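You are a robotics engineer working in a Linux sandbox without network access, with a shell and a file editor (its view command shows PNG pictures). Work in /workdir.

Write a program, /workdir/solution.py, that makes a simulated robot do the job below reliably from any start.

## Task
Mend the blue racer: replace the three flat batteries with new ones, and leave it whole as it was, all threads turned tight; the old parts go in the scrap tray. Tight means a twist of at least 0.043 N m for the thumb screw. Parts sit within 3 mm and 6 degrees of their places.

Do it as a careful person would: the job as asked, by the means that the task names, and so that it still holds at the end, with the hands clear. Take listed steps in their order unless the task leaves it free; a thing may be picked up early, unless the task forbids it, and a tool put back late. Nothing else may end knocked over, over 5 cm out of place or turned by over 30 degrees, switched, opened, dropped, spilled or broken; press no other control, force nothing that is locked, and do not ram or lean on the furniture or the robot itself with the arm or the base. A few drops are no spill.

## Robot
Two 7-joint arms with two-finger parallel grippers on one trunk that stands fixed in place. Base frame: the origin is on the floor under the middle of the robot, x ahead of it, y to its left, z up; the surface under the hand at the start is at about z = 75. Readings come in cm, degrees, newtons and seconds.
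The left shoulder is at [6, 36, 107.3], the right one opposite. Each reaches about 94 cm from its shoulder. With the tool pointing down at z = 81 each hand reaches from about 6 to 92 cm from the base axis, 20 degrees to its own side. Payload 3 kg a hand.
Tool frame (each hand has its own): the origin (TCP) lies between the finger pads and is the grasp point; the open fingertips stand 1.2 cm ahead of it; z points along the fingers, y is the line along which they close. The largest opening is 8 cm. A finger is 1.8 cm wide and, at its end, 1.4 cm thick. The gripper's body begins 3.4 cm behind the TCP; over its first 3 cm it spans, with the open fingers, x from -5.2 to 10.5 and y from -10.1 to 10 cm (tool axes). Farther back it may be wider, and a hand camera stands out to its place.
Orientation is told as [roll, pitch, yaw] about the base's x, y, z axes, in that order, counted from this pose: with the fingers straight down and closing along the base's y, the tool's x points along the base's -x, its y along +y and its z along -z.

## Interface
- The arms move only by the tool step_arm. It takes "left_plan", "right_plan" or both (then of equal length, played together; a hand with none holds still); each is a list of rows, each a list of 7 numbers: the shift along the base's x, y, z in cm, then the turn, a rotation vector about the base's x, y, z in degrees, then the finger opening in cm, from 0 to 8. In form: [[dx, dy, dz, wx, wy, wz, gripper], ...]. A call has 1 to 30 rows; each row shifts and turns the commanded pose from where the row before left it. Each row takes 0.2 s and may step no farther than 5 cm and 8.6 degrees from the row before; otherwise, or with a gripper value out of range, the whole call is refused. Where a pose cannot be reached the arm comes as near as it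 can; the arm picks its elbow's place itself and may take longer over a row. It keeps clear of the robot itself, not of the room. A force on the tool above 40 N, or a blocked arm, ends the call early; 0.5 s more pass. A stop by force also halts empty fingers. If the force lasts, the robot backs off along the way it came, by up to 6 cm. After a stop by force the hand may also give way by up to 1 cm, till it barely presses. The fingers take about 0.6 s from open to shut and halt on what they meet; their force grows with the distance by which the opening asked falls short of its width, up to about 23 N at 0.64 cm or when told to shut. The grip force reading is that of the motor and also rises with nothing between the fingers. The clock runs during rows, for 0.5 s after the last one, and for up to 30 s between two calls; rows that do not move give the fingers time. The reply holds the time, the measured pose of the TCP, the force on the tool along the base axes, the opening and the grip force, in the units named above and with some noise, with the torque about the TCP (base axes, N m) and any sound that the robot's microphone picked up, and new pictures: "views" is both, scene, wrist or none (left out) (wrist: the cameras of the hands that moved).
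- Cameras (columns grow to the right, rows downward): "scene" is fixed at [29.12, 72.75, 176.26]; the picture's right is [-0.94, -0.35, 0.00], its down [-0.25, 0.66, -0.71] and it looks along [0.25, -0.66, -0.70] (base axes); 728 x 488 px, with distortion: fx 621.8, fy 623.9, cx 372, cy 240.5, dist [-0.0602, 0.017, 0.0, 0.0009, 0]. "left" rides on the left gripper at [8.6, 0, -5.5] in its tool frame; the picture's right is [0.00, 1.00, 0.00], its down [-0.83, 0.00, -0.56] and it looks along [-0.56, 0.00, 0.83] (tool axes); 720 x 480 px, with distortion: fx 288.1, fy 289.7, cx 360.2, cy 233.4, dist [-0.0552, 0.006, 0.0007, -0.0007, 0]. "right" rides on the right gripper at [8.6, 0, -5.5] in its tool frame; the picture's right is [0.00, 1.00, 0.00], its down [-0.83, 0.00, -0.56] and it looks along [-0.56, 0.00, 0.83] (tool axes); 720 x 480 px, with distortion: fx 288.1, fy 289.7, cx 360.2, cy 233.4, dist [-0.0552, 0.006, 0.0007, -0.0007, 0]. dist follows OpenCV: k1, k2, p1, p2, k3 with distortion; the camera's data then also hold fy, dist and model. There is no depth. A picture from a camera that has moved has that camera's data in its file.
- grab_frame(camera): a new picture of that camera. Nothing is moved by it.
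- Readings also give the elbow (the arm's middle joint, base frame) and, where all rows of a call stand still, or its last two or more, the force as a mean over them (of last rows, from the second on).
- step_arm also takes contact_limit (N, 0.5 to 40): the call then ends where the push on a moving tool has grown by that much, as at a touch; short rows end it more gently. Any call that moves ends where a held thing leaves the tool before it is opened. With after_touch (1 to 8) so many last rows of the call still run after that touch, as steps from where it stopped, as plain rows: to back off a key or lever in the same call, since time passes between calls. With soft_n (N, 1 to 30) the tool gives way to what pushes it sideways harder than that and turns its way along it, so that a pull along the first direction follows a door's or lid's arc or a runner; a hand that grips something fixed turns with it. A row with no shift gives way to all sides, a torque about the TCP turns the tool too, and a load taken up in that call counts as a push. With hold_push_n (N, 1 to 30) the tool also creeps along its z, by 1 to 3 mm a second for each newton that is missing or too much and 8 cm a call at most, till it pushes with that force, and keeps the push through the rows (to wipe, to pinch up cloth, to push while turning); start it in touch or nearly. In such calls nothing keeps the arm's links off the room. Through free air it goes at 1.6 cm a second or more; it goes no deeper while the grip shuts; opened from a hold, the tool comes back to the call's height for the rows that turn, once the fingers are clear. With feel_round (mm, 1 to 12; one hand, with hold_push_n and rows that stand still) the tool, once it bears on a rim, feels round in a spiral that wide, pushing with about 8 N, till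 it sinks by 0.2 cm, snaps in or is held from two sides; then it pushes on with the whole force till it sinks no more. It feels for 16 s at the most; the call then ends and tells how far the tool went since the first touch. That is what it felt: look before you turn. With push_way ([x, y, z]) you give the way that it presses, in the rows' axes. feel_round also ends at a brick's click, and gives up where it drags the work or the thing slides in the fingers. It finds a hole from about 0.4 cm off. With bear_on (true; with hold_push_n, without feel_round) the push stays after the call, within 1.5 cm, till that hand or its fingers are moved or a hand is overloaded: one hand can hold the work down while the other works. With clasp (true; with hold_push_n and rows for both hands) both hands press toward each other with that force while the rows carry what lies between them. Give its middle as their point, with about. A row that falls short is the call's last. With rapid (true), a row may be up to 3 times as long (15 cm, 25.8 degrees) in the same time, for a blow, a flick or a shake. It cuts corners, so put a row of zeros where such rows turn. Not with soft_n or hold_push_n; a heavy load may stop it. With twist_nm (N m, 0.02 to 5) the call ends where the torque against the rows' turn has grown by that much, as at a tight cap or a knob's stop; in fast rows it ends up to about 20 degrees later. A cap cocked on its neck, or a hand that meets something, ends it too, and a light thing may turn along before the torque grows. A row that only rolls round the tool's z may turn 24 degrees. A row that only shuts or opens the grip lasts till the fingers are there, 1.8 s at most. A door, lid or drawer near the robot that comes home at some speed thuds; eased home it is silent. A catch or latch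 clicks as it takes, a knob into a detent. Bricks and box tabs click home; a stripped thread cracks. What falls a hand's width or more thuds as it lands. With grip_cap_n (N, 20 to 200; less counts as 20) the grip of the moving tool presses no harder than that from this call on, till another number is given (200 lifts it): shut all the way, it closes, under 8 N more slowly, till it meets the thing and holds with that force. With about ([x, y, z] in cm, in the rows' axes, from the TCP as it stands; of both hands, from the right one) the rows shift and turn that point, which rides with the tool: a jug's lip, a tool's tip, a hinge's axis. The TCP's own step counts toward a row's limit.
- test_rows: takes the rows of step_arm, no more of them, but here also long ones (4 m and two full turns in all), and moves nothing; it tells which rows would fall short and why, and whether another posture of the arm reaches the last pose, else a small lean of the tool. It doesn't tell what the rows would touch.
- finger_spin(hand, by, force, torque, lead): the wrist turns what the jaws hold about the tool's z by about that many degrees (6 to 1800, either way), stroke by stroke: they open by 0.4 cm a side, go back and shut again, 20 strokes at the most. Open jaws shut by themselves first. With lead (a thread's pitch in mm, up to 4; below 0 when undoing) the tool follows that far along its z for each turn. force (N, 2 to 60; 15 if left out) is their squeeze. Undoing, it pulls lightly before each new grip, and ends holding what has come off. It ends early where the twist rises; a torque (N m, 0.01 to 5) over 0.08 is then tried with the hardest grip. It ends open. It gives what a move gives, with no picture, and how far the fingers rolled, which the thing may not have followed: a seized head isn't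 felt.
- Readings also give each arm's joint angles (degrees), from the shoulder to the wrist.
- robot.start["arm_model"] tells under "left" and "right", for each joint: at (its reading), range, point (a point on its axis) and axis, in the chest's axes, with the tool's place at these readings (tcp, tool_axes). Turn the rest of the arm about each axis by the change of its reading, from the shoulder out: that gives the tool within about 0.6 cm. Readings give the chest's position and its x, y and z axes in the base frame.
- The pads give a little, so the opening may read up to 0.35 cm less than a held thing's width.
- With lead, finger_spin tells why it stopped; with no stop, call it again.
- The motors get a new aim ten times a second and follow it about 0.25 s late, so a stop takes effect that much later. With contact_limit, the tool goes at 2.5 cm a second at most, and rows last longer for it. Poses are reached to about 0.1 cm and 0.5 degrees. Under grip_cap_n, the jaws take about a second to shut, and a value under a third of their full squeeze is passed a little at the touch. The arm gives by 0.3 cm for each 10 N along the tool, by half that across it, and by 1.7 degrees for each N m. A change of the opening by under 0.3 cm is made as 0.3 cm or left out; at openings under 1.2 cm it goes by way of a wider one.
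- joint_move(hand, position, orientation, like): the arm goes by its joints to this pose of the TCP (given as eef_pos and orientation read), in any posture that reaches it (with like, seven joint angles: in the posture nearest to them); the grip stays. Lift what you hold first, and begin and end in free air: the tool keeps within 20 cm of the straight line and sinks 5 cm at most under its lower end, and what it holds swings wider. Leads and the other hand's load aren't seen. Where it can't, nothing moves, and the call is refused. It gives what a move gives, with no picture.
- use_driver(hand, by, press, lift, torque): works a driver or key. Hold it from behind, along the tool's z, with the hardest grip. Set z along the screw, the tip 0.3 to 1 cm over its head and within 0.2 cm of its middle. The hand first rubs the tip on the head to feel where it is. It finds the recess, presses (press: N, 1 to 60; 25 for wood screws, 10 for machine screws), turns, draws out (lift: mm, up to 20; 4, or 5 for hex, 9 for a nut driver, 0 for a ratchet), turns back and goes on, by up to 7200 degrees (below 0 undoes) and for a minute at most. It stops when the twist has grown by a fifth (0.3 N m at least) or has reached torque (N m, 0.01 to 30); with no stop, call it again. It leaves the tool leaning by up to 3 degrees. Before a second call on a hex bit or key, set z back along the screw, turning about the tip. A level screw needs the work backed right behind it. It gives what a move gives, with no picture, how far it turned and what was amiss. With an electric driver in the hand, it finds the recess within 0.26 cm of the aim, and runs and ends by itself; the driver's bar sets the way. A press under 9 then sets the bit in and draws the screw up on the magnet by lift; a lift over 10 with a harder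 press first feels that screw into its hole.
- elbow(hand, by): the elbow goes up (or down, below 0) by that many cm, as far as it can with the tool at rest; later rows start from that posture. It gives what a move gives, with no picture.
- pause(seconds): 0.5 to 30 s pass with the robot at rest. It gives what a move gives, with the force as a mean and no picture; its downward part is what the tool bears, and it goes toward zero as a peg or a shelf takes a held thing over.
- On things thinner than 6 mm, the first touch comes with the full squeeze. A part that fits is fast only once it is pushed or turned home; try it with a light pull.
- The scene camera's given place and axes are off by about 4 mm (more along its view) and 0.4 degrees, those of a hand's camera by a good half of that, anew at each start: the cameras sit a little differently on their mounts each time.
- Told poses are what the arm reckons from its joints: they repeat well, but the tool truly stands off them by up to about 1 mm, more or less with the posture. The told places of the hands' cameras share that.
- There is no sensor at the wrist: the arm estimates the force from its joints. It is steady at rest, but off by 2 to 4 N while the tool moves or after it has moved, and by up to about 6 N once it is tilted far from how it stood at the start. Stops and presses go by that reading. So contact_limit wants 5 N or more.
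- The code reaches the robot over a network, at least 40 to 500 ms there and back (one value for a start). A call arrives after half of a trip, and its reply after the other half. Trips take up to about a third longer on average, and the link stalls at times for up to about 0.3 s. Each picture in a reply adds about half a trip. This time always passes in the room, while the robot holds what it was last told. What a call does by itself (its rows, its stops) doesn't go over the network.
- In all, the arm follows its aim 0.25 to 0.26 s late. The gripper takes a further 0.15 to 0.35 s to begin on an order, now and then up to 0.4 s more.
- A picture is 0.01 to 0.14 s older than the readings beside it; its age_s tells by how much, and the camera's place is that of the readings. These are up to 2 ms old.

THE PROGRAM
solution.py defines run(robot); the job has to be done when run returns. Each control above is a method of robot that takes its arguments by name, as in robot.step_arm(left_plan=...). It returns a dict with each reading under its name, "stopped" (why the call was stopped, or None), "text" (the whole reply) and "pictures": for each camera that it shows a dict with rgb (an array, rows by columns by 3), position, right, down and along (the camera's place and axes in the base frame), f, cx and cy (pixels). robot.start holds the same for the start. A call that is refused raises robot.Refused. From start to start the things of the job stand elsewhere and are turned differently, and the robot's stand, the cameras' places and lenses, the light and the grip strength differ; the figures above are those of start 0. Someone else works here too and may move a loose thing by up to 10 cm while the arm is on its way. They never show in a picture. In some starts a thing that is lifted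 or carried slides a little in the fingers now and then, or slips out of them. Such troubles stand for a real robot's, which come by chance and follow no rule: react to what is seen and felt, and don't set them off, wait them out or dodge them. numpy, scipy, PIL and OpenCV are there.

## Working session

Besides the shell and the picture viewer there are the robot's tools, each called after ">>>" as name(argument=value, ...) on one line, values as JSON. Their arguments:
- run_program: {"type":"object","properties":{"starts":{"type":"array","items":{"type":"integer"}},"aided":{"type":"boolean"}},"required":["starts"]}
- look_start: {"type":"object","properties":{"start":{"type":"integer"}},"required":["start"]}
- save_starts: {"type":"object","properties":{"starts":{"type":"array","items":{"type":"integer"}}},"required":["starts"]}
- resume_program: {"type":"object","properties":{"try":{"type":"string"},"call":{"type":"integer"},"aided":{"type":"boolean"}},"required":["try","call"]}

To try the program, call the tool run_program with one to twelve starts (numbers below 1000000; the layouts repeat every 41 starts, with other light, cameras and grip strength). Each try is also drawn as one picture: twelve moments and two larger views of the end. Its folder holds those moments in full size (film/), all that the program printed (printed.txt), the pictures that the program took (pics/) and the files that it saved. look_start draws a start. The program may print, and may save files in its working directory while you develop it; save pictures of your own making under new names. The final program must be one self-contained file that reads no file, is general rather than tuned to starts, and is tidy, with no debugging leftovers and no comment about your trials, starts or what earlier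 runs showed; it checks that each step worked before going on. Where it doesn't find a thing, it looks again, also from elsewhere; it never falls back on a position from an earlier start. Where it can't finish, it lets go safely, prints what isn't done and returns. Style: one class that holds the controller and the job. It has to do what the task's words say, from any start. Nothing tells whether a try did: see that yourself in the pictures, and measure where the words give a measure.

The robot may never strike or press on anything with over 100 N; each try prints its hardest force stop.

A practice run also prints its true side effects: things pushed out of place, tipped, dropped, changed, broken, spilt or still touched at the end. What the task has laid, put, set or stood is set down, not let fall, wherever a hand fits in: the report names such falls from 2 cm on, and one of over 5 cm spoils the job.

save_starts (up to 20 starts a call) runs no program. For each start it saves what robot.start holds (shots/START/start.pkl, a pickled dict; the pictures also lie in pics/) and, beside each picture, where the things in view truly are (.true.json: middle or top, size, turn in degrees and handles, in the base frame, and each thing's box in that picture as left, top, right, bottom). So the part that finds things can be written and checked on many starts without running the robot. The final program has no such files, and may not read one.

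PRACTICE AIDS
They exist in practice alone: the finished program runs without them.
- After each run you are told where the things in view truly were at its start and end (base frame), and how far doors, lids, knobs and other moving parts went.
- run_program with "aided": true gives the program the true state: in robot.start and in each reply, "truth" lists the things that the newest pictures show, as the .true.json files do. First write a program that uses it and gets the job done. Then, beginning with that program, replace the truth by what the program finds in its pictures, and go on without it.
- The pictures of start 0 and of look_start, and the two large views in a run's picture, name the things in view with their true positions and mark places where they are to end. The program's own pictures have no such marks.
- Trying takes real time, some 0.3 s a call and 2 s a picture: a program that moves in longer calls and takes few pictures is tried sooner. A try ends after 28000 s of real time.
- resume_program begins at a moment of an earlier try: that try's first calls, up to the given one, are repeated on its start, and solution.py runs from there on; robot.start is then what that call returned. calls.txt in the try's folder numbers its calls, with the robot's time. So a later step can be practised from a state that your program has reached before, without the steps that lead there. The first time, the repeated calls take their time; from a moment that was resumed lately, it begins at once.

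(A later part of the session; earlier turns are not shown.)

```bash
cd /workdir && sed -n 1,440p p2.py
```

```text
# ----------------------------------------------------------------- the jig and the parts

UP = np.array([0.0, 0.0, 1.0])
TABLE_HEIGHT = 75.0

# Heights and places in the car's frame.
TABLE, BOARD, WHEEL_TOP = -8.1, -6.7, 1.2
LOW_SUPPORTS, HIGH_SUPPORTS = (TABLE, -7.4, BOARD, -6.1, -5.4), (-.8, 0, .6, 1.2)
THREAD, STAND = (-5.9, 0), (-10.5, 11.25)
STAND_TOP = -5.5
SLOTS, CONTACT_TOP = (0, -2.5, 2.5), .26
LEDGE, LANE = 4.1, 10.5
CLIPS = [pose((x, 8.92, -5.4), -90) for x in (-16.7, -20.5, -24.3)]
COVER_SEAT = pose((0, 0, .5))
SCREW_TIGHT, SCREW_LOOSE, SCREW_STOOD = .965, 1.385, -4.825
HALF_HEAD = .425

# The marks by which the car and its board are known.
BODY = (slab(12.5, 5.6, -3, 0, 2.5), -ORANGE)
MAT = (slab(5.85, 3.6, -6.55, -6.55, 0, (-20.75, 8.9)), -ORANGE)
SWITCH = (slab(.22, .3, 0, .33, 0, (9.92, 0)), RED)
SEATED_HEAD = (disc(.77, SCREW_TIGHT - HALF_HEAD, SCREW_TIGHT + HALF_HEAD, THREAD), WARM)
STAND_HOLE = (disc(.25, STAND_TOP, STAND_TOP, STAND), -LIGHT)
TAB_HOLE = (disc(.25, .3, .3, THREAD), -LIGHT)
THREAD_HOLE = (disc(.21, 0, 0, THREAD), -LIGHT)

# Blocks that a hand has to stay above: x, y, half sizes, top.
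LEAFLET = [(-22, -25, 22, 12.5 - 1.5 * k, top) for k, top in enumerate((-4, 0, 4, 20))]
JIG = [(0, 0, 99, 99, TABLE), (0, 2.8, 26.9, 12.4, BOARD), *LEAFLET,
       (0, 0, 12.5, 4, 0), (0, 0, 12, 4.9, 0), (0, 0, 11.2, 5.6, 0),
       (*STAND, 1.5, 1.5, STAND_TOP), (-20.5, 8.9, 5.3, 2.2, -5.4),
       (-6.8, 0, .9, 6.9, -3.8), (11.15, 0, .9, 6.9, -3.8),
       (-13.8, 0, 1.2, 2, -.9), (13.8, 0, 1.2, 2, -.9),
       *[(7.3 * i, 4.8 * j, 2.5, .95, WHEEL_TOP) for i in (1, -1) for j in (1, -1)],
       *[(2.9 * i, 6.2 * j, 1, .75, -1.3) for i in (1, -1) for j in (1, -1)]]

# A grip holds a width, with the thing's middle so far up the pads (the bite) and aside on
# them, under a tilt of the hand up to a limit. The hand may be turned on the thing, set off
# along it, and skew to it, which the pads put right as they shut.
Grip = namedtuple("Grip", "width bite tilt cost turn along skew aside", defaults=(0, 0, 0, 0, 0))
FULL_GRIP, RIM_GRIP = Grip(4.95, .4, 40, 0, 90, .08), Grip(4.8, -.37, 8, 12, 90)
CELL_GRIPS = [FULL_GRIP, Grip(4.95, .05, 40, 6, 90, .08), RIM_GRIP,
              *[Grip(1.4, bite, 44, 14 - 20 * bite + 2 * abs(along) + .3 * abs(skew), 0, along, skew)
                for bite, along, skew in product((.5, .2), (0, 1.6, -1.6), (0, 25, -25))]]

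# A loose thing has its origin in its middle. Its looks are the models under which it may
# show, its lies the tilts at which it may come to rest, and its rests (x, y, yaw, tilt)
# free places on the board.
HEAD, SHANK = disc(.77, -HALF_HEAD, HALF_HEAD), disc(.17, -1.54, -.8)
SCREW = dict(
    name="the thumb screw", rolls=False, lies=(58, 90, 180), leans=(0,), wobble=(5, 8),
    cell=.13, turns=range(0, 360, 20),
    looks=[[(HEAD, WARM), (SHANK, -WARM)]],
    grips=[Grip(1.47, .5, 0, aside=.35), Grip(1.47, .15, 56, 8),
           *[Grip(1.47, bite, tilt, 20 - 20 * bite + .3 * abs(skew), skew=skew)
             for bite, tilt in ((.5, 0), (.15, 40)) for skew in range(-80, 91, 10) if skew]],
    rests=[(x, y, yaw, tilt) for x, y in ((1.5, 12.2), (7.5, 12.2), (-21.5, -3), (21.5, -3))
           for yaw, tilt in product(range(0, 360, 90), (58, 90, 112))])
LID, TAB = slab(4.95, 2.95, -.5, .58, .4), slab(.95, .8, -.5, -.2, .2, THREAD)
COVER = dict(
    name="the cover", rolls=False, lies=(0,), leans=(0, 15, -15), wobble=(5, 8),
    cell=.25, turns=range(0, 360, 8),
    looks=[[(LID, colour), (TAB, colour)] for colour in (-ORANGE, LIGHT)],
    grips=[Grip(5.85, .33, 40)],
    rests=[(-20.7, -3, 0, 0), (21.2, -3.4, 0, 0), (21.2, -3.4, 180, 0)])
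BARREL, PLUS_END = rod(.7, -2.38, 2.38), rod(.7, 1.18, 2.38)
CELL = dict(
    rolls=True, lies=(0,), leans=(0, 20, -20, 42, -42), wobble=(0, 8),
    cell=.15, turns=range(0, 180, 10), grips=CELL_GRIPS,
    rests=[(x, y, yaw, 0) for x, y in ((-21.5, -3), (21.5, -3), (5, 11.5))
           for yaw in range(0, 360, 45)])
FLAT_CELL = dict(CELL, name="a flat battery", band=LIGHT,
                 looks=[[(BARREL, colour)] for colour in (LIGHT, -ORANGE, -PINK)])
NEW_CELL = dict(CELL, name="a new battery", band=RED,
                looks=[[(BARREL, ORANGE), (PLUS_END, RED)]])
TRAY = dict(
    name="the scrap tray", rolls=False, lies=(0,), leans=(0,), wobble=(0, 0),
    cell=.3, turns=range(0, 180, 8),
    looks=[[(np.r_[slab(5.25, 4.25, 1.5, 1.5, .8), slab(5.1, 4.1, -1.5, -1.5, .8)], PINK)]])
TRAY_WALLS = [(0, 4.1, 5.1, .3, 1.5), (0, -4.1, 5.1, .3, 1.5),
              (5.1, 0, .3, 4.1, 1.5), (-5.1, 0, .3, 4.1, 1.5)]
TRAY_LANES = [pose((0, y, z), yaw) for y, z, yaw in chain(
    product((-2.6, -.87, .87, 2.6), (-.4, .2, .8), (0, 180)),
    product([0], (0, .6, 1.2), range(45, 360, 90)))]


def block_round(points):
    low, high = points.min(0), points.max(0)
    return *(low + high)[:2] / 2, *(high - low)[:2] / 2, high[2]


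def plus_mark(slot, side):
    return slab(.56, .56, -.8, -.8, 0, (slot, 1.04 * side)), RED


def upright(hole, height):
    return [pose((*hole, height), yaw) for yaw in range(0, 360, 15)]


def hull_of(thing):
    return np.concatenate([shape for shape, _ in thing.looks[0]])


def bulk_of(thing):
    """Points all over a thing."""
    return np.concatenate([hull_of(thing) * [scale, scale, 1] for scale in np.linspace(0, 1, 4)])


def screw_lie(views, point):
    """The frame of the screw whose head shows at a point. Upright, it hides its shank."""
    def likeness(head):
        shank = max(fit(views, [(SHANK, colour)], head.frame, [.08] * 3 + [0] * 3).match
                    for colour in (-WARM, LIGHT))
        return head.match + (.2 if head.frame[2, 2] > .9 else shank / 2)

    return max((fit(views, [(HEAD, WARM)], pose(point, yaw, tilt), [.3, .3, .3, 1, 2, 6])
                for yaw, tilt in [(0, 0), (0, 180), *product(range(0, 360, 15), (58, 90))]),
               key=likeness).frame


def height_at_rest(thing, tilt):
    return -place(pose(tilt=tilt), thing.looks[0][0][0])[:, 2].min()


# --------------------------------------------------------------------------- the robot

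SIDE = {"left": 1, "right": -1}
OTHER = {"left": "right", "right": "left"}
FINGERTIP = 1.2
SQUEEZE = 22
PALM = np.r_[grid((-1.7, 1.7), np.linspace(-10, 10, 15), [3.4]),
             grid((-3.2, 3.2), np.linspace(-10, 10, 15), [6]),
             grid((2.8, 4), (-1.6, 0, 1.6), [3.4]),
             grid([5.25], (-1.6, 0, 1.6), np.linspace(3.4, 16, 12)),
             grid([3.5], (-9, -6.5, -4, 4, 6.5, 9), (7.5, 9)),
             grid((-10.7, -8.8, -7), (-1.9, 0, 1.9), [4.4])]
FINGER = np.r_[grid((-.9, -.3, .3, .9), np.linspace(0, 1.45, 4), [-FINGERTIP]),
               grid((-.9, .9), (0, 1.5), (-.2, .8)), grid((-1, 1), (.5, 2.4), [2.1]),
               grid((-1.1, 1.1), (.9, 2.3, 3.3), [3.5])]
# Costs of a grip, and scores of a sighting.
EASY, AWKWARD, HOPELESS = 25, 40, 110
DOUBTFUL, SURE = .15, .55


def fingers(opening):
    finger = FINGER + [0, opening / 2, 0]
    return [finger, finger * [1, -1, 1]]


def wrist_roll(hand, stance):
    """About how far the last joint stands from the middle of its range."""
    bearing = np.degrees(np.arctan2(36 - SIDE[hand] * stance[1], stance[0] - 6))
    return bearing + SIDE[hand] * stance[3] + 45


def wound(hand, stance, roll=0):
    """The same stance, with the yaw that brings the last joint nearest to the roll."""
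    turns = np.round((roll - wrist_roll(hand, stance)) / 360)
    return stance + np.array([0, 0, 0, 360 * turns * SIDE[hand], 0])


def reach_left(hand, frame):
    """How much farther the arm could stretch at this frame of its hand."""
    wrist = frame[:3, 3] + 20.7 * frame[:3, 2] - [6, 36 * SIDE[hand], 107.3]
    along = wrist @ frame[:3, 2]
    return 71.9 - np.hypot(np.linalg.norm(wrist - along * frame[:3, 2]) - 8.8, along)


def in_reach(hand, stance):
    """The stance, drawn toward the shoulder as far as it is beyond the arm's reach."""
    inward = np.array([6, 36 * SIDE[hand], stance[2]]) - stance[:3]
    short = max(1 - reach_left(hand, frame_of(stance)), 0)
    return shifted(stance, 1.1 * short * inward / np.linalg.norm(inward))


def shifted(stance, shift):
    return stance + np.r_[shift, 0, 0]


def raised(stance, height):
    return shifted(stance, height * UP)


def ranked(thing, goals, obstacles):
    """The goals with their costs for crowding and for height, the best first."""
    shape = bulk_of(thing)
    costs = np.array([60 * intrusion(obstacles, place(goal, shape), .2) + 8 * goal[2, 3]
                      for goal in goals])
    return [(costs[k] - costs.min(), goals[k]) for k in costs.argsort()]


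def tilts(most):
    return [tilt for tilt in (0, 2, -2, *range(4, 60, 4), *range(-4, -60, -4)) if abs(tilt) <= most]


class BatteryChange:
    """The controller and the job. A step that goes wrong raises RuntimeError and is begun
    anew; what cannot be found or done at all raises LookupError."""

    def __init__(self, robot):
        self.robot = robot
        self.reading = robot.start
        self.hand = None
        self.opening = {hand: 8.0 for hand in SIDE}
        self.mount = {hand: np.zeros(6) for hand in SIDE}
        self.offset = {hand: np.zeros(3) for hand in SIDE}
        self.first_views = []
        self.car = self.screw = self.cover = self.tray = self.held = None
        self.things, self.flat, self.new = [], [], []
        self.head_height, self.tight_height = SCREW_TIGHT + HALF_HEAD, None
        self.plus = {}
        self.misses = []

    # ------------------------------------------------------------------------- moving

    def tool(self, hand=None):
        hand = hand or self.hand
        frame = pose(self.reading[hand + "_eef_pos"] + self.offset[hand])
        turn = Rotation.from_euler("xyz", self.reading[hand + "_orientation"], degrees=True)
        frame[:3, :3] = turn.as_matrix()
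        return frame

    def stance(self, hand=None):
        hand = hand or self.hand
        return wound(hand, stance_of(self.tool(hand)), self.reading[hand + "_joint angles"][6] + 45)

    def width(self):
        return self.reading[self.hand + "_width"]

    def move(self, change=(0, 0, 0, 0, 0), opening=None, step=3.0, hand=None, wait=1, **options):
        """Sets the fingers, then changes the stance. Tells whether the move was stopped."""
        hand, change = hand or self.hand, np.array(change, float)
        change[3:] *= abs(change[3:]) > .45
        start, spin = self.stance(hand), not change[[0, 1, 2, 4]].any()
        count = int(np.ceil(max(np.linalg.norm(change[:3]) / step,
                                np.hypot(*change[3:]) / (24 if spin else 7.5)) - 1e-9))
        frames = [frame_of(start + change * (k + 1) / count) for k in range(count)]
        askew = abs(self.tool(hand)[2, 1]) > np.radians(.45) and not spin
        frames.insert(0, self.tool(hand) if askew else frame_of(start))
        rows = [[*(after[:3, 3].round(2) - before[:3, 3].round(2)),
                 *Rotation.from_matrix(after[:3, :3] @ before[:3, :3].T).as_rotvec(degrees=True)]
                for before, after in zip(frames, frames[1:])] + [[0] * 6] * wait
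        if opening not in (None, self.opening[hand]):
            self.opening[hand] = opening
            rows.insert(0, [0] * 6)
        if self.opening[hand] == 0:
            options["grip_cap_n"] = SQUEEZE
        for batch in np.array_split(np.c_[rows, [self.opening[hand]] * len(rows)],
                                    (len(rows) + 29) // 30):
            self.reading = self.robot.step_arm(**{hand + "_plan": batch.tolist()}, **options)
            if self.reading["stopped"]:
                break
        if self.held and (self.width() < self.held.width - .5
                          or "left the tool" in (self.reading["stopped"] or "")):
            lost, self.held = self.held, None
            lost.frame, lost.seen = self.tool() @ lost.grasp, False
            raise RuntimeError(f"{lost.name} left the fingers")
        return bool(self.reading["stopped"])

    def lift(self, height, step=2.0, **options):
        return self.move([0, 0, height, 0, 0], step=step, **options)

    def go(self, aim, hand=None, **options):
        """Goes straight to a stance, where nothing should be in the way."""
        if self.move(aim - self.stance(hand), hand=hand, **options):
            raise RuntimeError("the hand met something on its way")

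    def settle(self, aim, aside=.035, tries=4):
        for _ in range(tries):
            error = aim - self.stance()
            if (abs(error) < [aside, aside, .035, .6, .6]).all():
                return
            self.move(error * (1 if abs(error[:3]).max() > .15 else .75), contact_limit=8)
        if (abs(aim - self.stance()) > [.3, .3, .3, 3, 3]).any():
            raise RuntimeError("the hand does not get to its place")

    def touch(self, depth, force=5, hand=None):
        """Goes down until the hand or what it holds bears on something."""
        return self.lift(-depth, step=.1, hand=hand, contact_limit=force)

    def route(self, start, aim):
        """The stops on the way to a stance. A tilted hand draws back for a wide turn."""
        middle = (start + aim) / 2
        if abs(aim[3] - start[3]) > 45 and reach_left(self.hand, frame_of(middle)) < 0:
            return [in_reach(self.hand, middle), aim]
        return [aim]

    def travel(self, aim, opening=None):
        """Goes to above a stance, on a level that clears the car."""
        if self.held:
            return self.carry(aim)
        here, points = self.stance(), np.concatenate([PALM, *fingers(0)])
        level = self.car[2, 3] + 4.3 - min(place(pose(tilt=tilt), points)[:, 2].min()
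                                           for tilt in np.linspace(here[4], aim[4], 5))
        if here[2] < level - .2:
            self.lift(level - here[2], 3)
        for stop in self.route(self.stance(), raised(aim, max(level - aim[2], 0))):
            self.go(stop, opening=opening)

    def carry(self, aim):
        """Takes a load to above a stance, slowly and no higher than it has to. A battery
        crosses the car's side in the middle, away from the nooks of the jig."""
        thing, stops = self.held, self.route(self.stance(), aim)
        inner, outer = sorted((self.stance(), aim), key=lambda end: distance(frame_of(end), self.car))
        (x, y), (_, beyond) = (within(self.car, frame_of(end))[:2, 3] for end in (inner, outer))
        if thing.rolls and abs(x) < 5 and abs(y) < 5.6 < beyond:
            lane = np.r_[place(self.car, (x, LANE, TABLE)), inner[3:]]
            stops = [*self.route(self.stance(), lane), *self.route(lane, aim)]
        points = np.concatenate([PALM, *fingers(thing.width), place(thing.grasp, bulk_of(thing))])
        obstacles = self.obstacles(thing)
        for stop in stops:
            path = np.linspace(self.stance(), stop, 40) * [1, 1, 0, 1, 1]
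            level = max(stop[2], *(headroom(obstacles, place(frame_of(stance), points), .8) + .7
                                   for stance in path))
            if abs(level - self.stance()[2]) > .2:
                self.lift(level - self.stance()[2], 1.5)
            self.go(raised(stop, level - stop[2]), step=2.5)

    def descend(self, aim):
        self.go(aim, step=.5, contact_limit=9)

    def is_twisted(self, hand, limit):
        return abs(self.reading[hand + "_joint angles"][2]) > limit

    def park(self, hand):
        """Takes a hand up and aside, where its arm can return to a plain posture."""
        here = self.stance(hand)
        self.lift(max(TABLE_HEIGHT + 22 - here[2], 0), hand=hand)
        self.move(np.array([48, 47 * SIDE[hand], TABLE_HEIGHT + 33, 0, 0]) - self.stance(hand),
                  step=4, hand=hand)
        if self.is_twisted(hand, 20):
            try:
                self.reading = self.robot.joint_move(
                    hand=hand, position=list(self.reading[hand + "_eef_pos"]),
                    orientation=[0, 0, 0], like=[-15, -20, 0, 130, 0, 70, -15])
            except self.robot.Refused as refusal:
                print(refusal)

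    def use(self, hand):
        """Makes this the hand at work, with the other one out of its way."""
        if hand != self.hand:
            self.park(OTHER[hand])
            self.hand = hand
        if self.is_twisted(hand, 60):
            self.park(hand)

    # ------------------------------------------------------------------------- seeing

    def look(self, hand=None, picture=None):
        """A view from a hand's camera, without the parts that the hand itself covers."""
        hand = hand or self.hand
        picture = picture or self.robot.grab_frame(camera=hand)["pictures"][hand]
        log = cv2.GaussianBlur(np.log(picture["rgb"].astype(np.float32) + 8), (0, 0), .7)
        view = mounted(SimpleNamespace(
            log=log, shades={}, clear=np.zeros(log.shape[:2], np.uint8),
            distortion=picture["dist"], told_at=picture["position"] + self.offset[hand],
            told_axes=np.array([picture["right"], picture["down"], picture["along"]]),
            focal=np.array([picture["f"], picture["fy"]]),
            centre=np.array([picture["cx"], picture["cy"]])), self.mount[hand])
        view.clear[6:-38, 6:-6] = 1
        for finger in fingers(self.reading[hand + "_width"]):
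            pad = finger[finger[:, 2] < 1]
            hide(view, place(self.tool(hand), np.r_[pad, pad * [1, 1, 0] + .8 * UP]))
            hide(view, place(self.tool(hand), finger[finger[:, 2] > 0]))
        if self.held:
            self.see_grasp(view)
            hide(view, place(self.tool() @ self.held.grasp, hull_of(self.held)))
        return view

    def look_round(self, point, height, yaws, back=0):
        """Views from above a point, with the hand turned to each yaw toward its inside."""
        views = []
        for yaw in yaws:
            turned = pose(point, yaw * SIDE[self.hand])
            aim = wound(self.hand, stance_of(turned @ pose((-back, 0, height))))
            self.travel(in_reach(self.hand, aim))
            views.append(self.look())
        return views

    def see_grasp(self, view):
        """Follows how the held thing lies between the fingers: as they have shut on it,
        and then as it sinks under its weight."""
        thing, tool = self.held, self.tool()
        looks = thing.looks if thing.rolls else [thing.looks[0][:1]]
        slack = [.03, .02, .3, .3, 1, .3] if thing.lifted else [.15, .02, .07, .3, 1, .3]
        found = max((fit([view], parts, pose(-sunk * UP) @ tool @ thing.grasp, slack, 0,
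                         pose(yaw=self.stance()[3])[:3, :3])
                     for parts, sunk in product(looks, (0, .2, .4) if thing.lifted else [0])),
                    key=lambda each: each.match)
        if found.match > .55:
            thing.grasp = within(tool, found.frame)
        thing.lifted = True

    def see_car(self, views, marks):
        """Brings the car's frame up to date from marks near the work."""
        found = fit(views, marks, self.car, [.3, .3, 0, 0, 0, 0], .4)
        if found.match < .45:
            return False
        self.car = found.frame
        return True

    def beside_car(self, views, height):
        """The views, less what the car hides of things at a height."""
        if height > self.car[2, 3] - 3:
            return views
        return [without(view, place(self.car, BODY[0])) for view in views]

    def see(self, thing, views, span):
        """Looks for a thing near where it is thought to be."""
        turn = 0 if thing is self.screw else 4 * span
        rise = .3 if thing is self.tray else .03
        views = self.beside_car(views, thing.frame[2, 3])
        found = max((fit(views, parts if thing.rolls else parts[:1], thing.frame,
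                         [.6, .6, rise, 0, 0, turn], span) for parts in thing.looks),
                    key=lambda each: each.match)
        if found.match < .5 or not self.has_room(thing, found.frame):
            return False
        thing.frame = found.frame
        return True

    def is_upright(self):
        return self.screw.frame[2, 2] > .9

    def has_room(self, thing, frame):
        """Tells whether a thing could lie there, beside the others and on the jig."""
        x, y, z = within(self.car, frame)[:3, 3]
        floor = -1 if abs(x) < 11.5 and abs(y) < 5 and z > -4 else TABLE
        if abs(x) < 26.9 and abs(y - 2.8) < 12.4:
            floor = max(floor, BOARD)
        cells = [cell for cell in self.flat + self.new if cell.seen and cell is not thing]
        return z > floor + .2 and (thing in (self.cover, self.tray) or not any(
            (abs(within(cell.frame, frame)[:3, 3]) < [2.7, 1, 1]).all() for cell in cells))

    def sightings(self, thing, views, middle, half):
        """The frames at which the outline of a thing shows about the middle."""
        areas = [(middle, half, LOW_SUPPORTS)]
        if thing is self.tray:
            areas = [(middle, half, [TABLE]), (middle, half, [BOARD])]
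        elif abs(middle - self.car[:3, 3])[:2].max() < half + 8:
            areas.append((self.car[:3, 3], 13, HIGH_SUPPORTS))
```

```bash
cd /workdir && sed -n 441,870p p2.py
```

```text
        for (middle, half, supports), parts, tilt in product(areas, thing.looks, thing.lies):
            heights = self.car[2, 3] + height_at_rest(thing, tilt) + np.array(supports)
            masked = self.beside_car(views, heights[0])
            frames = sweep(masked, parts[:1], tilt, middle, half, heights, thing.turns, thing.cell, 30)
            for frame in [frame for frame in frames if self.has_room(thing, frame)][:10]:
                found = max((fit(masked, parts[:1], frame @ pose(tilt=lean),
                                 [.5, .5, .5, *thing.wobble, 8], 3 * thing.cell)
                             for lean in thing.leans), key=lambda each: each.support)
                if found.support > .3 and self.has_room(thing, found.frame):
                    yield masked, parts, found.frame

    def rate(self, thing, views, parts, frame):
        """How sure it is that the thing lies at a frame, and that this is no part of the
        place which has looked like it from the start."""
        def supports(some):
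            return sorted(fit([view], parts[:1], frame, [.05] * 3 + [0] * 3).support
                          for view in some)

        score = np.mean(supports(views)[-3:])
        if thing.rolls:
            score += .4 * np.clip(band(views, frame, thing.band) / .4, -1, 1) - .3
        elif len(parts) > 1:
            score += .3 * fit(views, parts[1:], frame, [.1, .1, .1, 0, 0, 0]).match - .1
        homes = [other.home for other in self.things if other.name == thing.name]
        if thing is not self.tray and all(distance(home, frame) > 2 for home in homes):
            before = self.beside_car(self.first_views, frame[2, 3])
            score -= max(np.mean(supports(before)[-2:]) - .2, 0)
        if score < .7:
            score -= .08 * sum(np.hypot(*(miss[:2] - frame[:2, 3])) < 3 for miss in self.misses)
        return score

    def recognise(self, thing, views, middle, half):
        """The likeliest frame of a thing anywhere about the middle, with its score."""
        best = SimpleNamespace(score=0, frame=None)
        for masked, parts, frame in self.sightings(thing, views, middle, half):
            for turned in (frame, frame @ pose(yaw=180)):
                score = self.rate(thing, masked, parts, turned)
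                if score > best.score:
                    best = SimpleNamespace(score=score, frame=turned)
        if thing is self.screw and best.score:
            masked = self.beside_car(views, best.frame[2, 3])
            best.frame = screw_lie(masked, best.frame[:3, 3])
            best.score = self.rate(thing, masked, thing.looks[0], best.frame)
            gap = headroom(self.obstacles(thing), best.frame[None, :3, 3], 0) + HALF_HEAD
            if best.frame[2, 2] < -.9 and abs(gap) < .55:
                best.frame[2, 3] += gap
        return best

    def look_over(self, thing, spot, half):
        """Looks for a thing from all sides of a spot, given in the car's frame."""
        point = place(self.car, [*np.clip(spot, (-45, -5), (45, 16)), 0])
        if not self.held:
            self.use("left" if point[1] > 0 else "right")
            self.move(opening=8)
        views = self.look_round(point, 10, (60, -20, -100, -180))
        return self.recognise(thing, views, place(self.car, [*spot, 0]), half)

    def search(self, thing):
        """Looks where the thing was last, and then all over the table."""
        last, best = within(self.car, thing.frame)[:2, 3], SimpleNamespace(score=0)
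        spots = sorted(product((-44, -22, 0, 22, 44), (-5, 16)),
                       key=lambda spot: np.hypot(*(spot - last)))
        for spot in [last, *spots]:
            found = self.look_over(thing, spot, 19)
            if found.score > DOUBTFUL:
                there = within(self.car, found.frame)[:2, 3]
                if found.score < SURE or np.hypot(*(there - spot)) > 9:
                    found = self.look_over(thing, there, 7)
            best = max(best, found, key=lambda each: each.score)
            if best.score > SURE:
                break
        if best.score < DOUBTFUL:
            raise LookupError(f"{thing.name} is nowhere to be seen")
        thing.settled = distance(best.frame, thing.frame) < .7
        thing.frame, thing.seen = best.frame, True

    def find_car(self, views):
        """Finds the car roughly: two looks from different places have to agree."""
        guess, height = None, TABLE_HEIGHT - TABLE
        for y in (0, 0, 20, -20, 0, 0):
            frame = sweep(views, [BODY, MAT], 0, (65, 0), 50, [height], range(0, 360, 3), .4, 1)[0]
            self.car = fit(views, [BODY, MAT], frame, [1, 1, .3, 0, 0, 2], 1).frame
            if guess is not None and distance(guess, self.car) < 3:
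                return views
            point = (min(self.car[0, 3] - 6, 65), self.car[1, 3] - 4 + y, height)
            guess = self.car
            if not self.held:
                self.use("left" if point[1] > 0 else "right")
            views = self.look_round(point, 20, (35, -45), back=4)
        raise LookupError("the racer is nowhere to be seen")

    def calibrate(self):
        """Finds how the camera sits on the hand at work, from views of the hole in the
        stand, whose height is felt. Returns the views."""
        self.move(opening=3)
        views = self.look_round(place(self.car, (-2, 5, 0)), 13, (40, -70), back=2)
        self.car = fit(views[:1], [SEATED_HEAD, SWITCH, STAND_HOLE], self.car,
                       [1, 1, 0, 0, 0, 2], 1.2).frame
        views += self.look_round(place(self.car, (-5, 3, 0)), 7, (-180, -90, 0))
        hole = place(self.car, (*STAND, STAND_TOP))
        for turn, yaw in enumerate((55, -30, -120, -200)):
            aim = wound(self.hand, np.r_[hole + 5.5 * UP, yaw * SIDE[self.hand], 0])
            if turn == 0:
                self.travel(aim)
            self.descend(aim)
            views.append(self.look())
        sightings = [(view, fit([view], [STAND_HOLE], self.car, [1, 1, 0, 0, 0, 0], .9))
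                     for view in views]
        sightings = [(view, project(view, place(found.frame, (*STAND, STAND_TOP))))
                     for view, found in sightings if found.match > .6]
        if len(sightings) < 5:
            raise RuntimeError("the stand does not show")

        def adjust(hole, height_doubt):
            def errors(x):
                gaps = [project(mounted(view, x[:6]), hole + x[6:]) - pixel
                        for view, pixel in sightings]
                return np.r_[np.ravel(gaps), x[:6] / .6, x[8] / height_doubt]
            solved = least_squares(errors, np.zeros(9), loss="cauchy", x_scale=.1)
            if np.median(abs(solved.fun[:-7])) > .8:
                raise RuntimeError("the views of the stand do not agree")
            return solved.x[:6], hole + solved.x[6:]

        aim = wound(self.hand, np.r_[hole + FINGERTIP * UP, 0, 0])
        if reach_left(self.hand, frame_of(aim)) > 1:
            aim[:3] = adjust(hole, 2)[1] + FINGERTIP * UP
            self.go(raised(aim, 4.2), opening=0)
            self.descend(raised(aim, 1.2))
            if not self.touch(2.2):
                raise RuntimeError("the stand is not felt")
            hole = np.r_[aim[:2], self.stance()[2] - FINGERTIP]
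            self.lift(4)
        self.mount[self.hand], hole = adjust(hole, .01)
        views = [mounted(view, self.mount[self.hand]) for view in views]
        self.car[:3, 3] += hole - place(self.car, (*STAND, STAND_TOP))
        found = fit(views[:5], [SEATED_HEAD, SWITCH, STAND_HOLE], self.car, [.4, .4, 0, 0, 0, 2], .5)
        if found.match < .45:
            raise RuntimeError("the racer is not where it seemed to be")
        self.car = found.frame
        return views[:3]

    # ----------------------------------------------------------------------- planning

    def obstacles(self, but):
        """The blocks of the jig and of all loose things but one, for intrusion()."""
        blocks = [(self.car, block) for block in JIG]
        for thing in self.things:
            if thing.seen and thing is not but:
                level = frame_of(stance_of(thing.frame) * [1, 1, 1, 1, 0])
                own = [block_round(place(within(level, thing.frame), shape))
                       for shape, _ in thing.looks[0]]
                blocks += [(level, block) for block in (TRAY_WALLS if thing is self.tray else own)]
        return (np.array([np.linalg.inv(frame @ pose((x, y, top)))[:3]
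                          for frame, (x, y, _, _, top) in blocks]),
                np.array([block[2:4] for _, block in blocks])[..., None])

    def strain(self, hand, stance, opening, obstacles):
        """How awkward a stance is: by stretch, twist, lack of room and mishaps at it."""
        frame, roll = frame_of(stance), abs(wrist_roll(hand, stance))
        reach = reach_left(hand, frame)
        points = place(frame, np.concatenate([PALM - .3 * UP, *fingers(opening)]))
        mishaps = sum(np.linalg.norm((stance - miss) / [1.5, 1.5, 4, 20, 15]) < 1
                      for miss in self.misses)
        return (.02 * max(15 - reach, 0) + 60 * max(.4 - reach, 0) + .004 * roll + 15 * mishaps
                + 3 * max(roll - 160, 0) + 80 * intrusion(obstacles, points, .15))

    def plan_place(self, hand, thing, grasp, width, goals, obstacles, limit=np.inf):
        """The easiest stance that brings a held thing to one of the ranked goals."""
        best = SimpleNamespace(cost=limit)
        for crowding, goal in goals:
            if crowding >= best.cost:
                break
            _, _, _, yaw, lean = stance_of(goal @ np.linalg.inv(grasp))
            for tilt in tilts(24) if thing.rolls and abs(grasp[1, 0]) > .9 else [lean]:
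                cost = crowding + .1 * abs(tilt) + 10 * max(abs(tilt) - 58, 0)
                if cost < best.cost:
                    at = goal[:3, 3] - place(pose(yaw=yaw, tilt=tilt), grasp[:3, 3])
                    aim = wound(hand, np.r_[at, yaw, tilt])
                    cost += self.strain(hand, aim, width + .8, obstacles)
                    if self.held and thing.rolls:
                        cost += .005 * abs(aim[3] - self.stance()[3])
                    if cost < best.cost:
                        best = SimpleNamespace(cost=cost, aim=aim, goal=goal)
        return best

    def grips_on(self, thing, frame):
        """All ways for either hand to take hold of a thing at a frame."""
        _, _, _, yaw, lean = stance_of(frame)
        on_end = thing is self.screw and abs(frame[2, 2]) > .8
        if on_end:
            lean = 0 if frame[2, 2] > 0 else 180
        for grip, yaw in product(thing.grips, range(0, 180, 15) if on_end else [yaw]):
            if on_end and grip.skew:
                continue
            point, yaw = place(frame, (grip.along, 0, 0)), yaw + grip.skew
            squared = pose(point, yaw, 0 if grip.turn else lean) @ pose((-grip.along, 0, 0))
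            slope = 0 if on_end else abs(frame[2, 0 if grip.turn else 1])
            most = 0 if on_end and not lean else grip.tilt
            for half_turn, tilt in product((0, 180), tilts(most)):
                pad = np.array([grip.aside, 0, grip.bite + slope * grip.width / 2 - FINGERTIP])
                if thing is self.screw and tilt:
                    # A tilted finger holds it nearer to its low corner, to clear the ground.
                    room = (height_at_rest(thing, lean) - .26) / abs(np.sin(np.radians(tilt)))
                    pad[0] = -np.sign(tilt) * np.clip(room - .9, -.7, 0)
                tool = pose(point, yaw + grip.turn + half_turn, tilt) @ pose(-pad)
                for hand in SIDE:
                    yield SimpleNamespace(
                        hand=hand, aim=wound(hand, stance_of(tool)), grip=grip, tool=tool,
                        frame=squared, opening=min(grip.width + 1.4 + .05 * abs(grip.skew), 7.6),
                        cost=(grip.cost + 4 * abs(tilt) / max(grip.tilt, 1) + 60 * slope
                              + (hand != self.hand)))

    def plan_grip(self, thing, frame, goals, extra=lambda plan: 0, limit=HOPELESS):
        """The easiest grip on a thing at a frame that also serves for one of the goals.
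        Where there is none, its cost is the limit."""
        obstacles, best = self.obstacles(thing), SimpleNamespace(cost=limit)
        goals = ranked(thing, goals, obstacles)
        for plan in sorted(self.grips_on(thing, frame), key=lambda each: each.cost):
            if plan.cost >= best.cost:
                break
            plan.cost += self.strain(plan.hand, plan.aim, plan.opening, obstacles) + extra(plan)
            plan.grasp, spare = within(plan.tool, plan.frame), best.cost - plan.cost
            placing = self.plan_place(plan.hand, thing, plan.grasp, plan.grip.width, goals,
                                      obstacles, spare)
            if placing.cost < spare:
                plan.cost, best = plan.cost + placing.cost, plan
        return best

    def plan_take(self, thing, goals, extra):
        """The grip to take a thing in, and the free places on one of which it has to be laid
        first if no easy grip serves for the goals."""
        plan = self.plan_grip(thing, thing.frame, goals,
                              lambda each: extra(each) + HOPELESS * (abs(each.grip.skew) > 45))
        if plan.cost < EASY:
            return plan, None
        rests = [rest for rest in self.rests(thing) if distance(rest, thing.frame) > 3]
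        limit = min(plan.cost - 10, EASY + 5)
        handy = [rest for rest in rests if self.plan_grip(thing, rest, goals, limit=limit).cost < limit]
        for via in (handy, rests) if plan.cost >= HOPELESS else [handy]:
            detour = self.plan_grip(thing, thing.frame, via) if via else plan
            if detour.cost + 10 < plan.cost:
                return detour, via
        return plan, None

    def plan_drag(self, thing):
        """The level shift that opens a thing up to a much easier grip, and the stance that
        sets a fingertip on the thing for it. None if there is no such shift."""
        obstacles, rests = self.obstacles(thing), self.rests(thing)
        points = place(thing.frame, bulk_of(thing))
        top = np.r_[thing.frame[:2, 3], points[:, 2].max()]
        best = SimpleNamespace(aim=None, cost=self.plan_grip(thing, thing.frame, rests).cost - 10)
        for shift in ring(2, 3.5):
            frame = pose(shift) @ thing.frame
            cost = (30 * intrusion(obstacles, np.r_[points + shift / 2, points + shift] + .3 * UP, 0)
                    + .5 * min(distance(frame, rest) for rest in rests))
            cost += self.plan_grip(thing, frame, rests, limit=best.cost - cost).cost
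            if cost >= best.cost:
                continue
            for hand, yaw, tilt, side in product(SIDE, range(0, 360, 15), (0, 20, -20, 40, -40),
                                                 (0, 4.7, -4.7)):
                corner = (-.9 * np.sign(tilt), side, FINGERTIP)
                aim, opening = wound(hand, stance_of(pose(top, yaw, tilt) @ pose(corner))), 8 * bool(side)
                strain = .1 * abs(tilt) + max(self.strain(hand, stance, opening, obstacles)
                                              for stance in (aim, shifted(aim, shift)))
                if cost + strain < best.cost:
                    best = SimpleNamespace(cost=cost + strain, hand=hand, aim=aim, opening=opening,
                                           shift=shift)
        return None if best.aim is None else best

    def way_out(self, thing):
        """The level shift that frees a thing just taken from what hangs over it."""
        points = np.concatenate([place(thing.grasp, hull_of(thing)), PALM, *fingers(thing.width)])
        points, obstacles = place(self.tool(), points) + 1.6 * UP, self.obstacles(thing)
        return min([np.zeros(3), *ring(1, 2.5, 4.5)], key=lambda shift:
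                   intrusion(obstacles, points + shift, .2) + .02 * np.linalg.norm(shift))

    def rests(self, thing):
        return [self.car @ pose((x, y, BOARD + height_at_rest(thing, tilt)), yaw, tilt)
                for x, y, yaw, tilt in thing.rests]

    def on_car(self, frames):
        return [self.car @ frame for frame in frames]

    # ----------------------------------------------------------------------- handling

    def reach_for(self, thing, plan):
        """Brings the open fingers round a thing, checking on the way that it is there."""
        self.use(plan.hand)
        self.travel(plan.aim, plan.opening)
        planned = thing.frame

        def aim():
            shift = stance_of(thing.frame) - stance_of(planned)
            shift[3] = (shift[3] + 180) % 360 - 180
            return plan.aim + shift * [1, 1, 1, 1, 0]

        self.sight(thing, 1.5)
        self.descend(raised(aim(), 2.3))
        self.sight(thing, .7)
        self.settle(raised(aim(), 1.5))
        if self.lift(aim()[2] - self.stance()[2], step=.2, contact_limit=6):
            if self.stance()[2] > aim()[2] + .15 + max(plan.grip.bite, 0) / 2:
                thing.seen, thing.settled = thing.seat is not None, False
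                raise RuntimeError(f"the fingers do not get round {thing.name}")
            self.lift(.1)
        else:
            self.settle(aim())

    def sight(self, thing, span):
        """Makes sure of a thing's place: by the car if it is seated there, else by itself.
        One that is hidden, or that a search has just found again in its place, need not show."""
        views = [self.look()]
        if thing.seat is None:
            line = outline(self.beside_car(views, thing.frame[2, 3])[0], thing.frame,
                           thing.looks[0][0][0], np.eye(3))
            hidden = line is None or len(line[0]) < RIM_POINTS / 3
            thing.seen = hidden or self.see(thing, views, span) or thing.settled
            if not thing.seen:
                raise RuntimeError(f"{thing.name} is not where it was")
            return
        marks = [SWITCH, TAB_HOLE if thing is self.cover else THREAD_HOLE]
        found = fit(views, marks, self.car, [.3, .3, 0, 0, 0, 0], .9)
        if found.match > .55 and distance(found.frame, self.car) > .3:
            self.car = found.frame
        thing.frame = self.car @ thing.seat
        if thing is not self.cover:
            self.see(thing, views, .3)

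    def close_on(self, thing, plan):
        thing.settled = thing.lifted = False
        self.move(opening=0, wait=3)
        leeway = .12 + .05 * plan.grip.width + abs(plan.grip.skew) / 150
        if abs(self.width() - plan.grip.width) > leeway:
            thing.seen, thing.seat = False, None
            raise RuntimeError(f"the fingers have missed {thing.name}")
        # The pads square the thing up and centre it between them.
        thing.grasp = plan.grasp.copy()
        if not plan.grip.skew:
            thing.grasp[[0, 2], 3] = within(self.tool(), thing.frame)[[0, 2], 3]
        thing.width, thing.seat, self.held = self.width(), None, thing

    def in_bay(self, cell):
        frame = within(self.car, cell.frame)
        return (abs(frame[:3, 3] - [0, 0, -.1]) < [2.9, .5, .3]).all() and abs(frame[1, 0]) > .99

    def lift_out(self, cell, plan):
        """In the bay only the rims of a battery's ends stand above the contacts. It is
        lifted by these on to the ledge beside the bay, and takes a full grip there."""
        floor = self.stance()
        self.touch(.8)
        floor[2] = min(self.stance()[2], self.car[2, 3] + FINGERTIP + .2)
        for height in (CONTACT_TOP, CONTACT_TOP + .1):
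            self.move(opening=plan.opening)
            self.settle(raised(floor, height - .01 * abs(floor[4])), .15, 8)
            self.move(opening=0, wait=3)
            if self.width() < 5.1:
                break
        self.close_on(cell, plan)
        obstacles = self.obstacles(cell)
        ledge = min((floor + np.r_[self.car[:3, :3] @ [x, LEDGE, .25], 0, 0] for x in (-1.25, 1.25)),
                    key=lambda stance: self.strain(self.hand, stance, 5.8, obstacles))
        self.lift(1.25, step=.2)
        self.go(raised(ledge, 1.3), step=.7)
        self.touch(1)
        self.held, cell.frame = None, self.tool() @ cell.grasp
        cell.frame[2, 3] = floor[2] - FINGERTIP + height_at_rest(cell, 0)
        self.move(opening=5.8)
        self.lift(ledge[2] - self.stance()[2], step=.3, contact_limit=6)
        self.close_on(cell, plan)

    def pick(self, thing, plan):
        """Shuts the fingers on a thing, and lifts it clear."""
        if thing is self.cover and self.is_covered():
            return self.unlatch(plan)
        if plan.grip is RIM_GRIP and self.in_bay(thing):
            self.lift_out(thing, plan)
        else:
            self.close_on(thing, plan)
            self.look()
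        shift = self.way_out(thing)
        if shift.any():
            self.lift(.4)
            self.move([*shift, 0, 0], step=.4, contact_limit=6)
        self.lift(.8 if thing.rolls else 1.6, step=.4)

    def drag(self, thing, plan):
        """Draws a thing out of a nook, with a fingertip pressed on it."""
        self.use(plan.hand)
        self.misses.append(plan.aim)
        self.travel(plan.aim, plan.opening)
        self.descend(raised(plan.aim, 1))
        if self.touch(1.8):
            self.move(wait=5, hold_push_n=7, push_way=[0, 0, -1])
            self.move([*plan.shift, 0, 0], step=.25, hold_push_n=7, push_way=[0, 0, -1])
            thing.frame = pose((self.stance() - plan.aim)[:3] * [1, 1, 0]) @ thing.frame
        self.lift(2, step=.5)
        thing.seen = False

    def take(self, thing, goals, extra=lambda plan: 0):
        """Picks a thing up in a grip that serves for one of the goals. If there is no such
        grip, the thing is first dragged, or laid on a free place, to where there is one."""
        for _ in range(5):
            if not thing.seen:
                self.search(thing)
            plan, via = self.plan_take(thing, goals(), extra)
            awkward = thing.seat is None and plan.cost > (EASY if self.misses else AWKWARD)
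            dragging = awkward and self.plan_drag(thing)
            if dragging:
                self.drag(thing, dragging)
                continue
            if plan.cost >= HOPELESS:
                raise LookupError(f"{thing.name} lies where no hand gets at it")
            self.misses.append(plan.aim)
            self.reach_for(thing, plan)
            self.pick(thing, plan)
            self.misses.pop()
            if via is None:
                return
            self.lay(via)
            thing.seen = False
        raise RuntimeError(f"{thing.name} gives no good grip")

    def aim_for(self, goals):
        thing, obstacles = self.held, self.obstacles(self.held)
        return self.plan_place(self.hand, thing, thing.grasp, thing.width,
                               ranked(thing, goals, obstacles), obstacles)

    def lower(self, goal, depth, force=5):
        """Lowers the held thing on a goal from just above it, until it bears. Returns by
        how much it then stands too high."""
```

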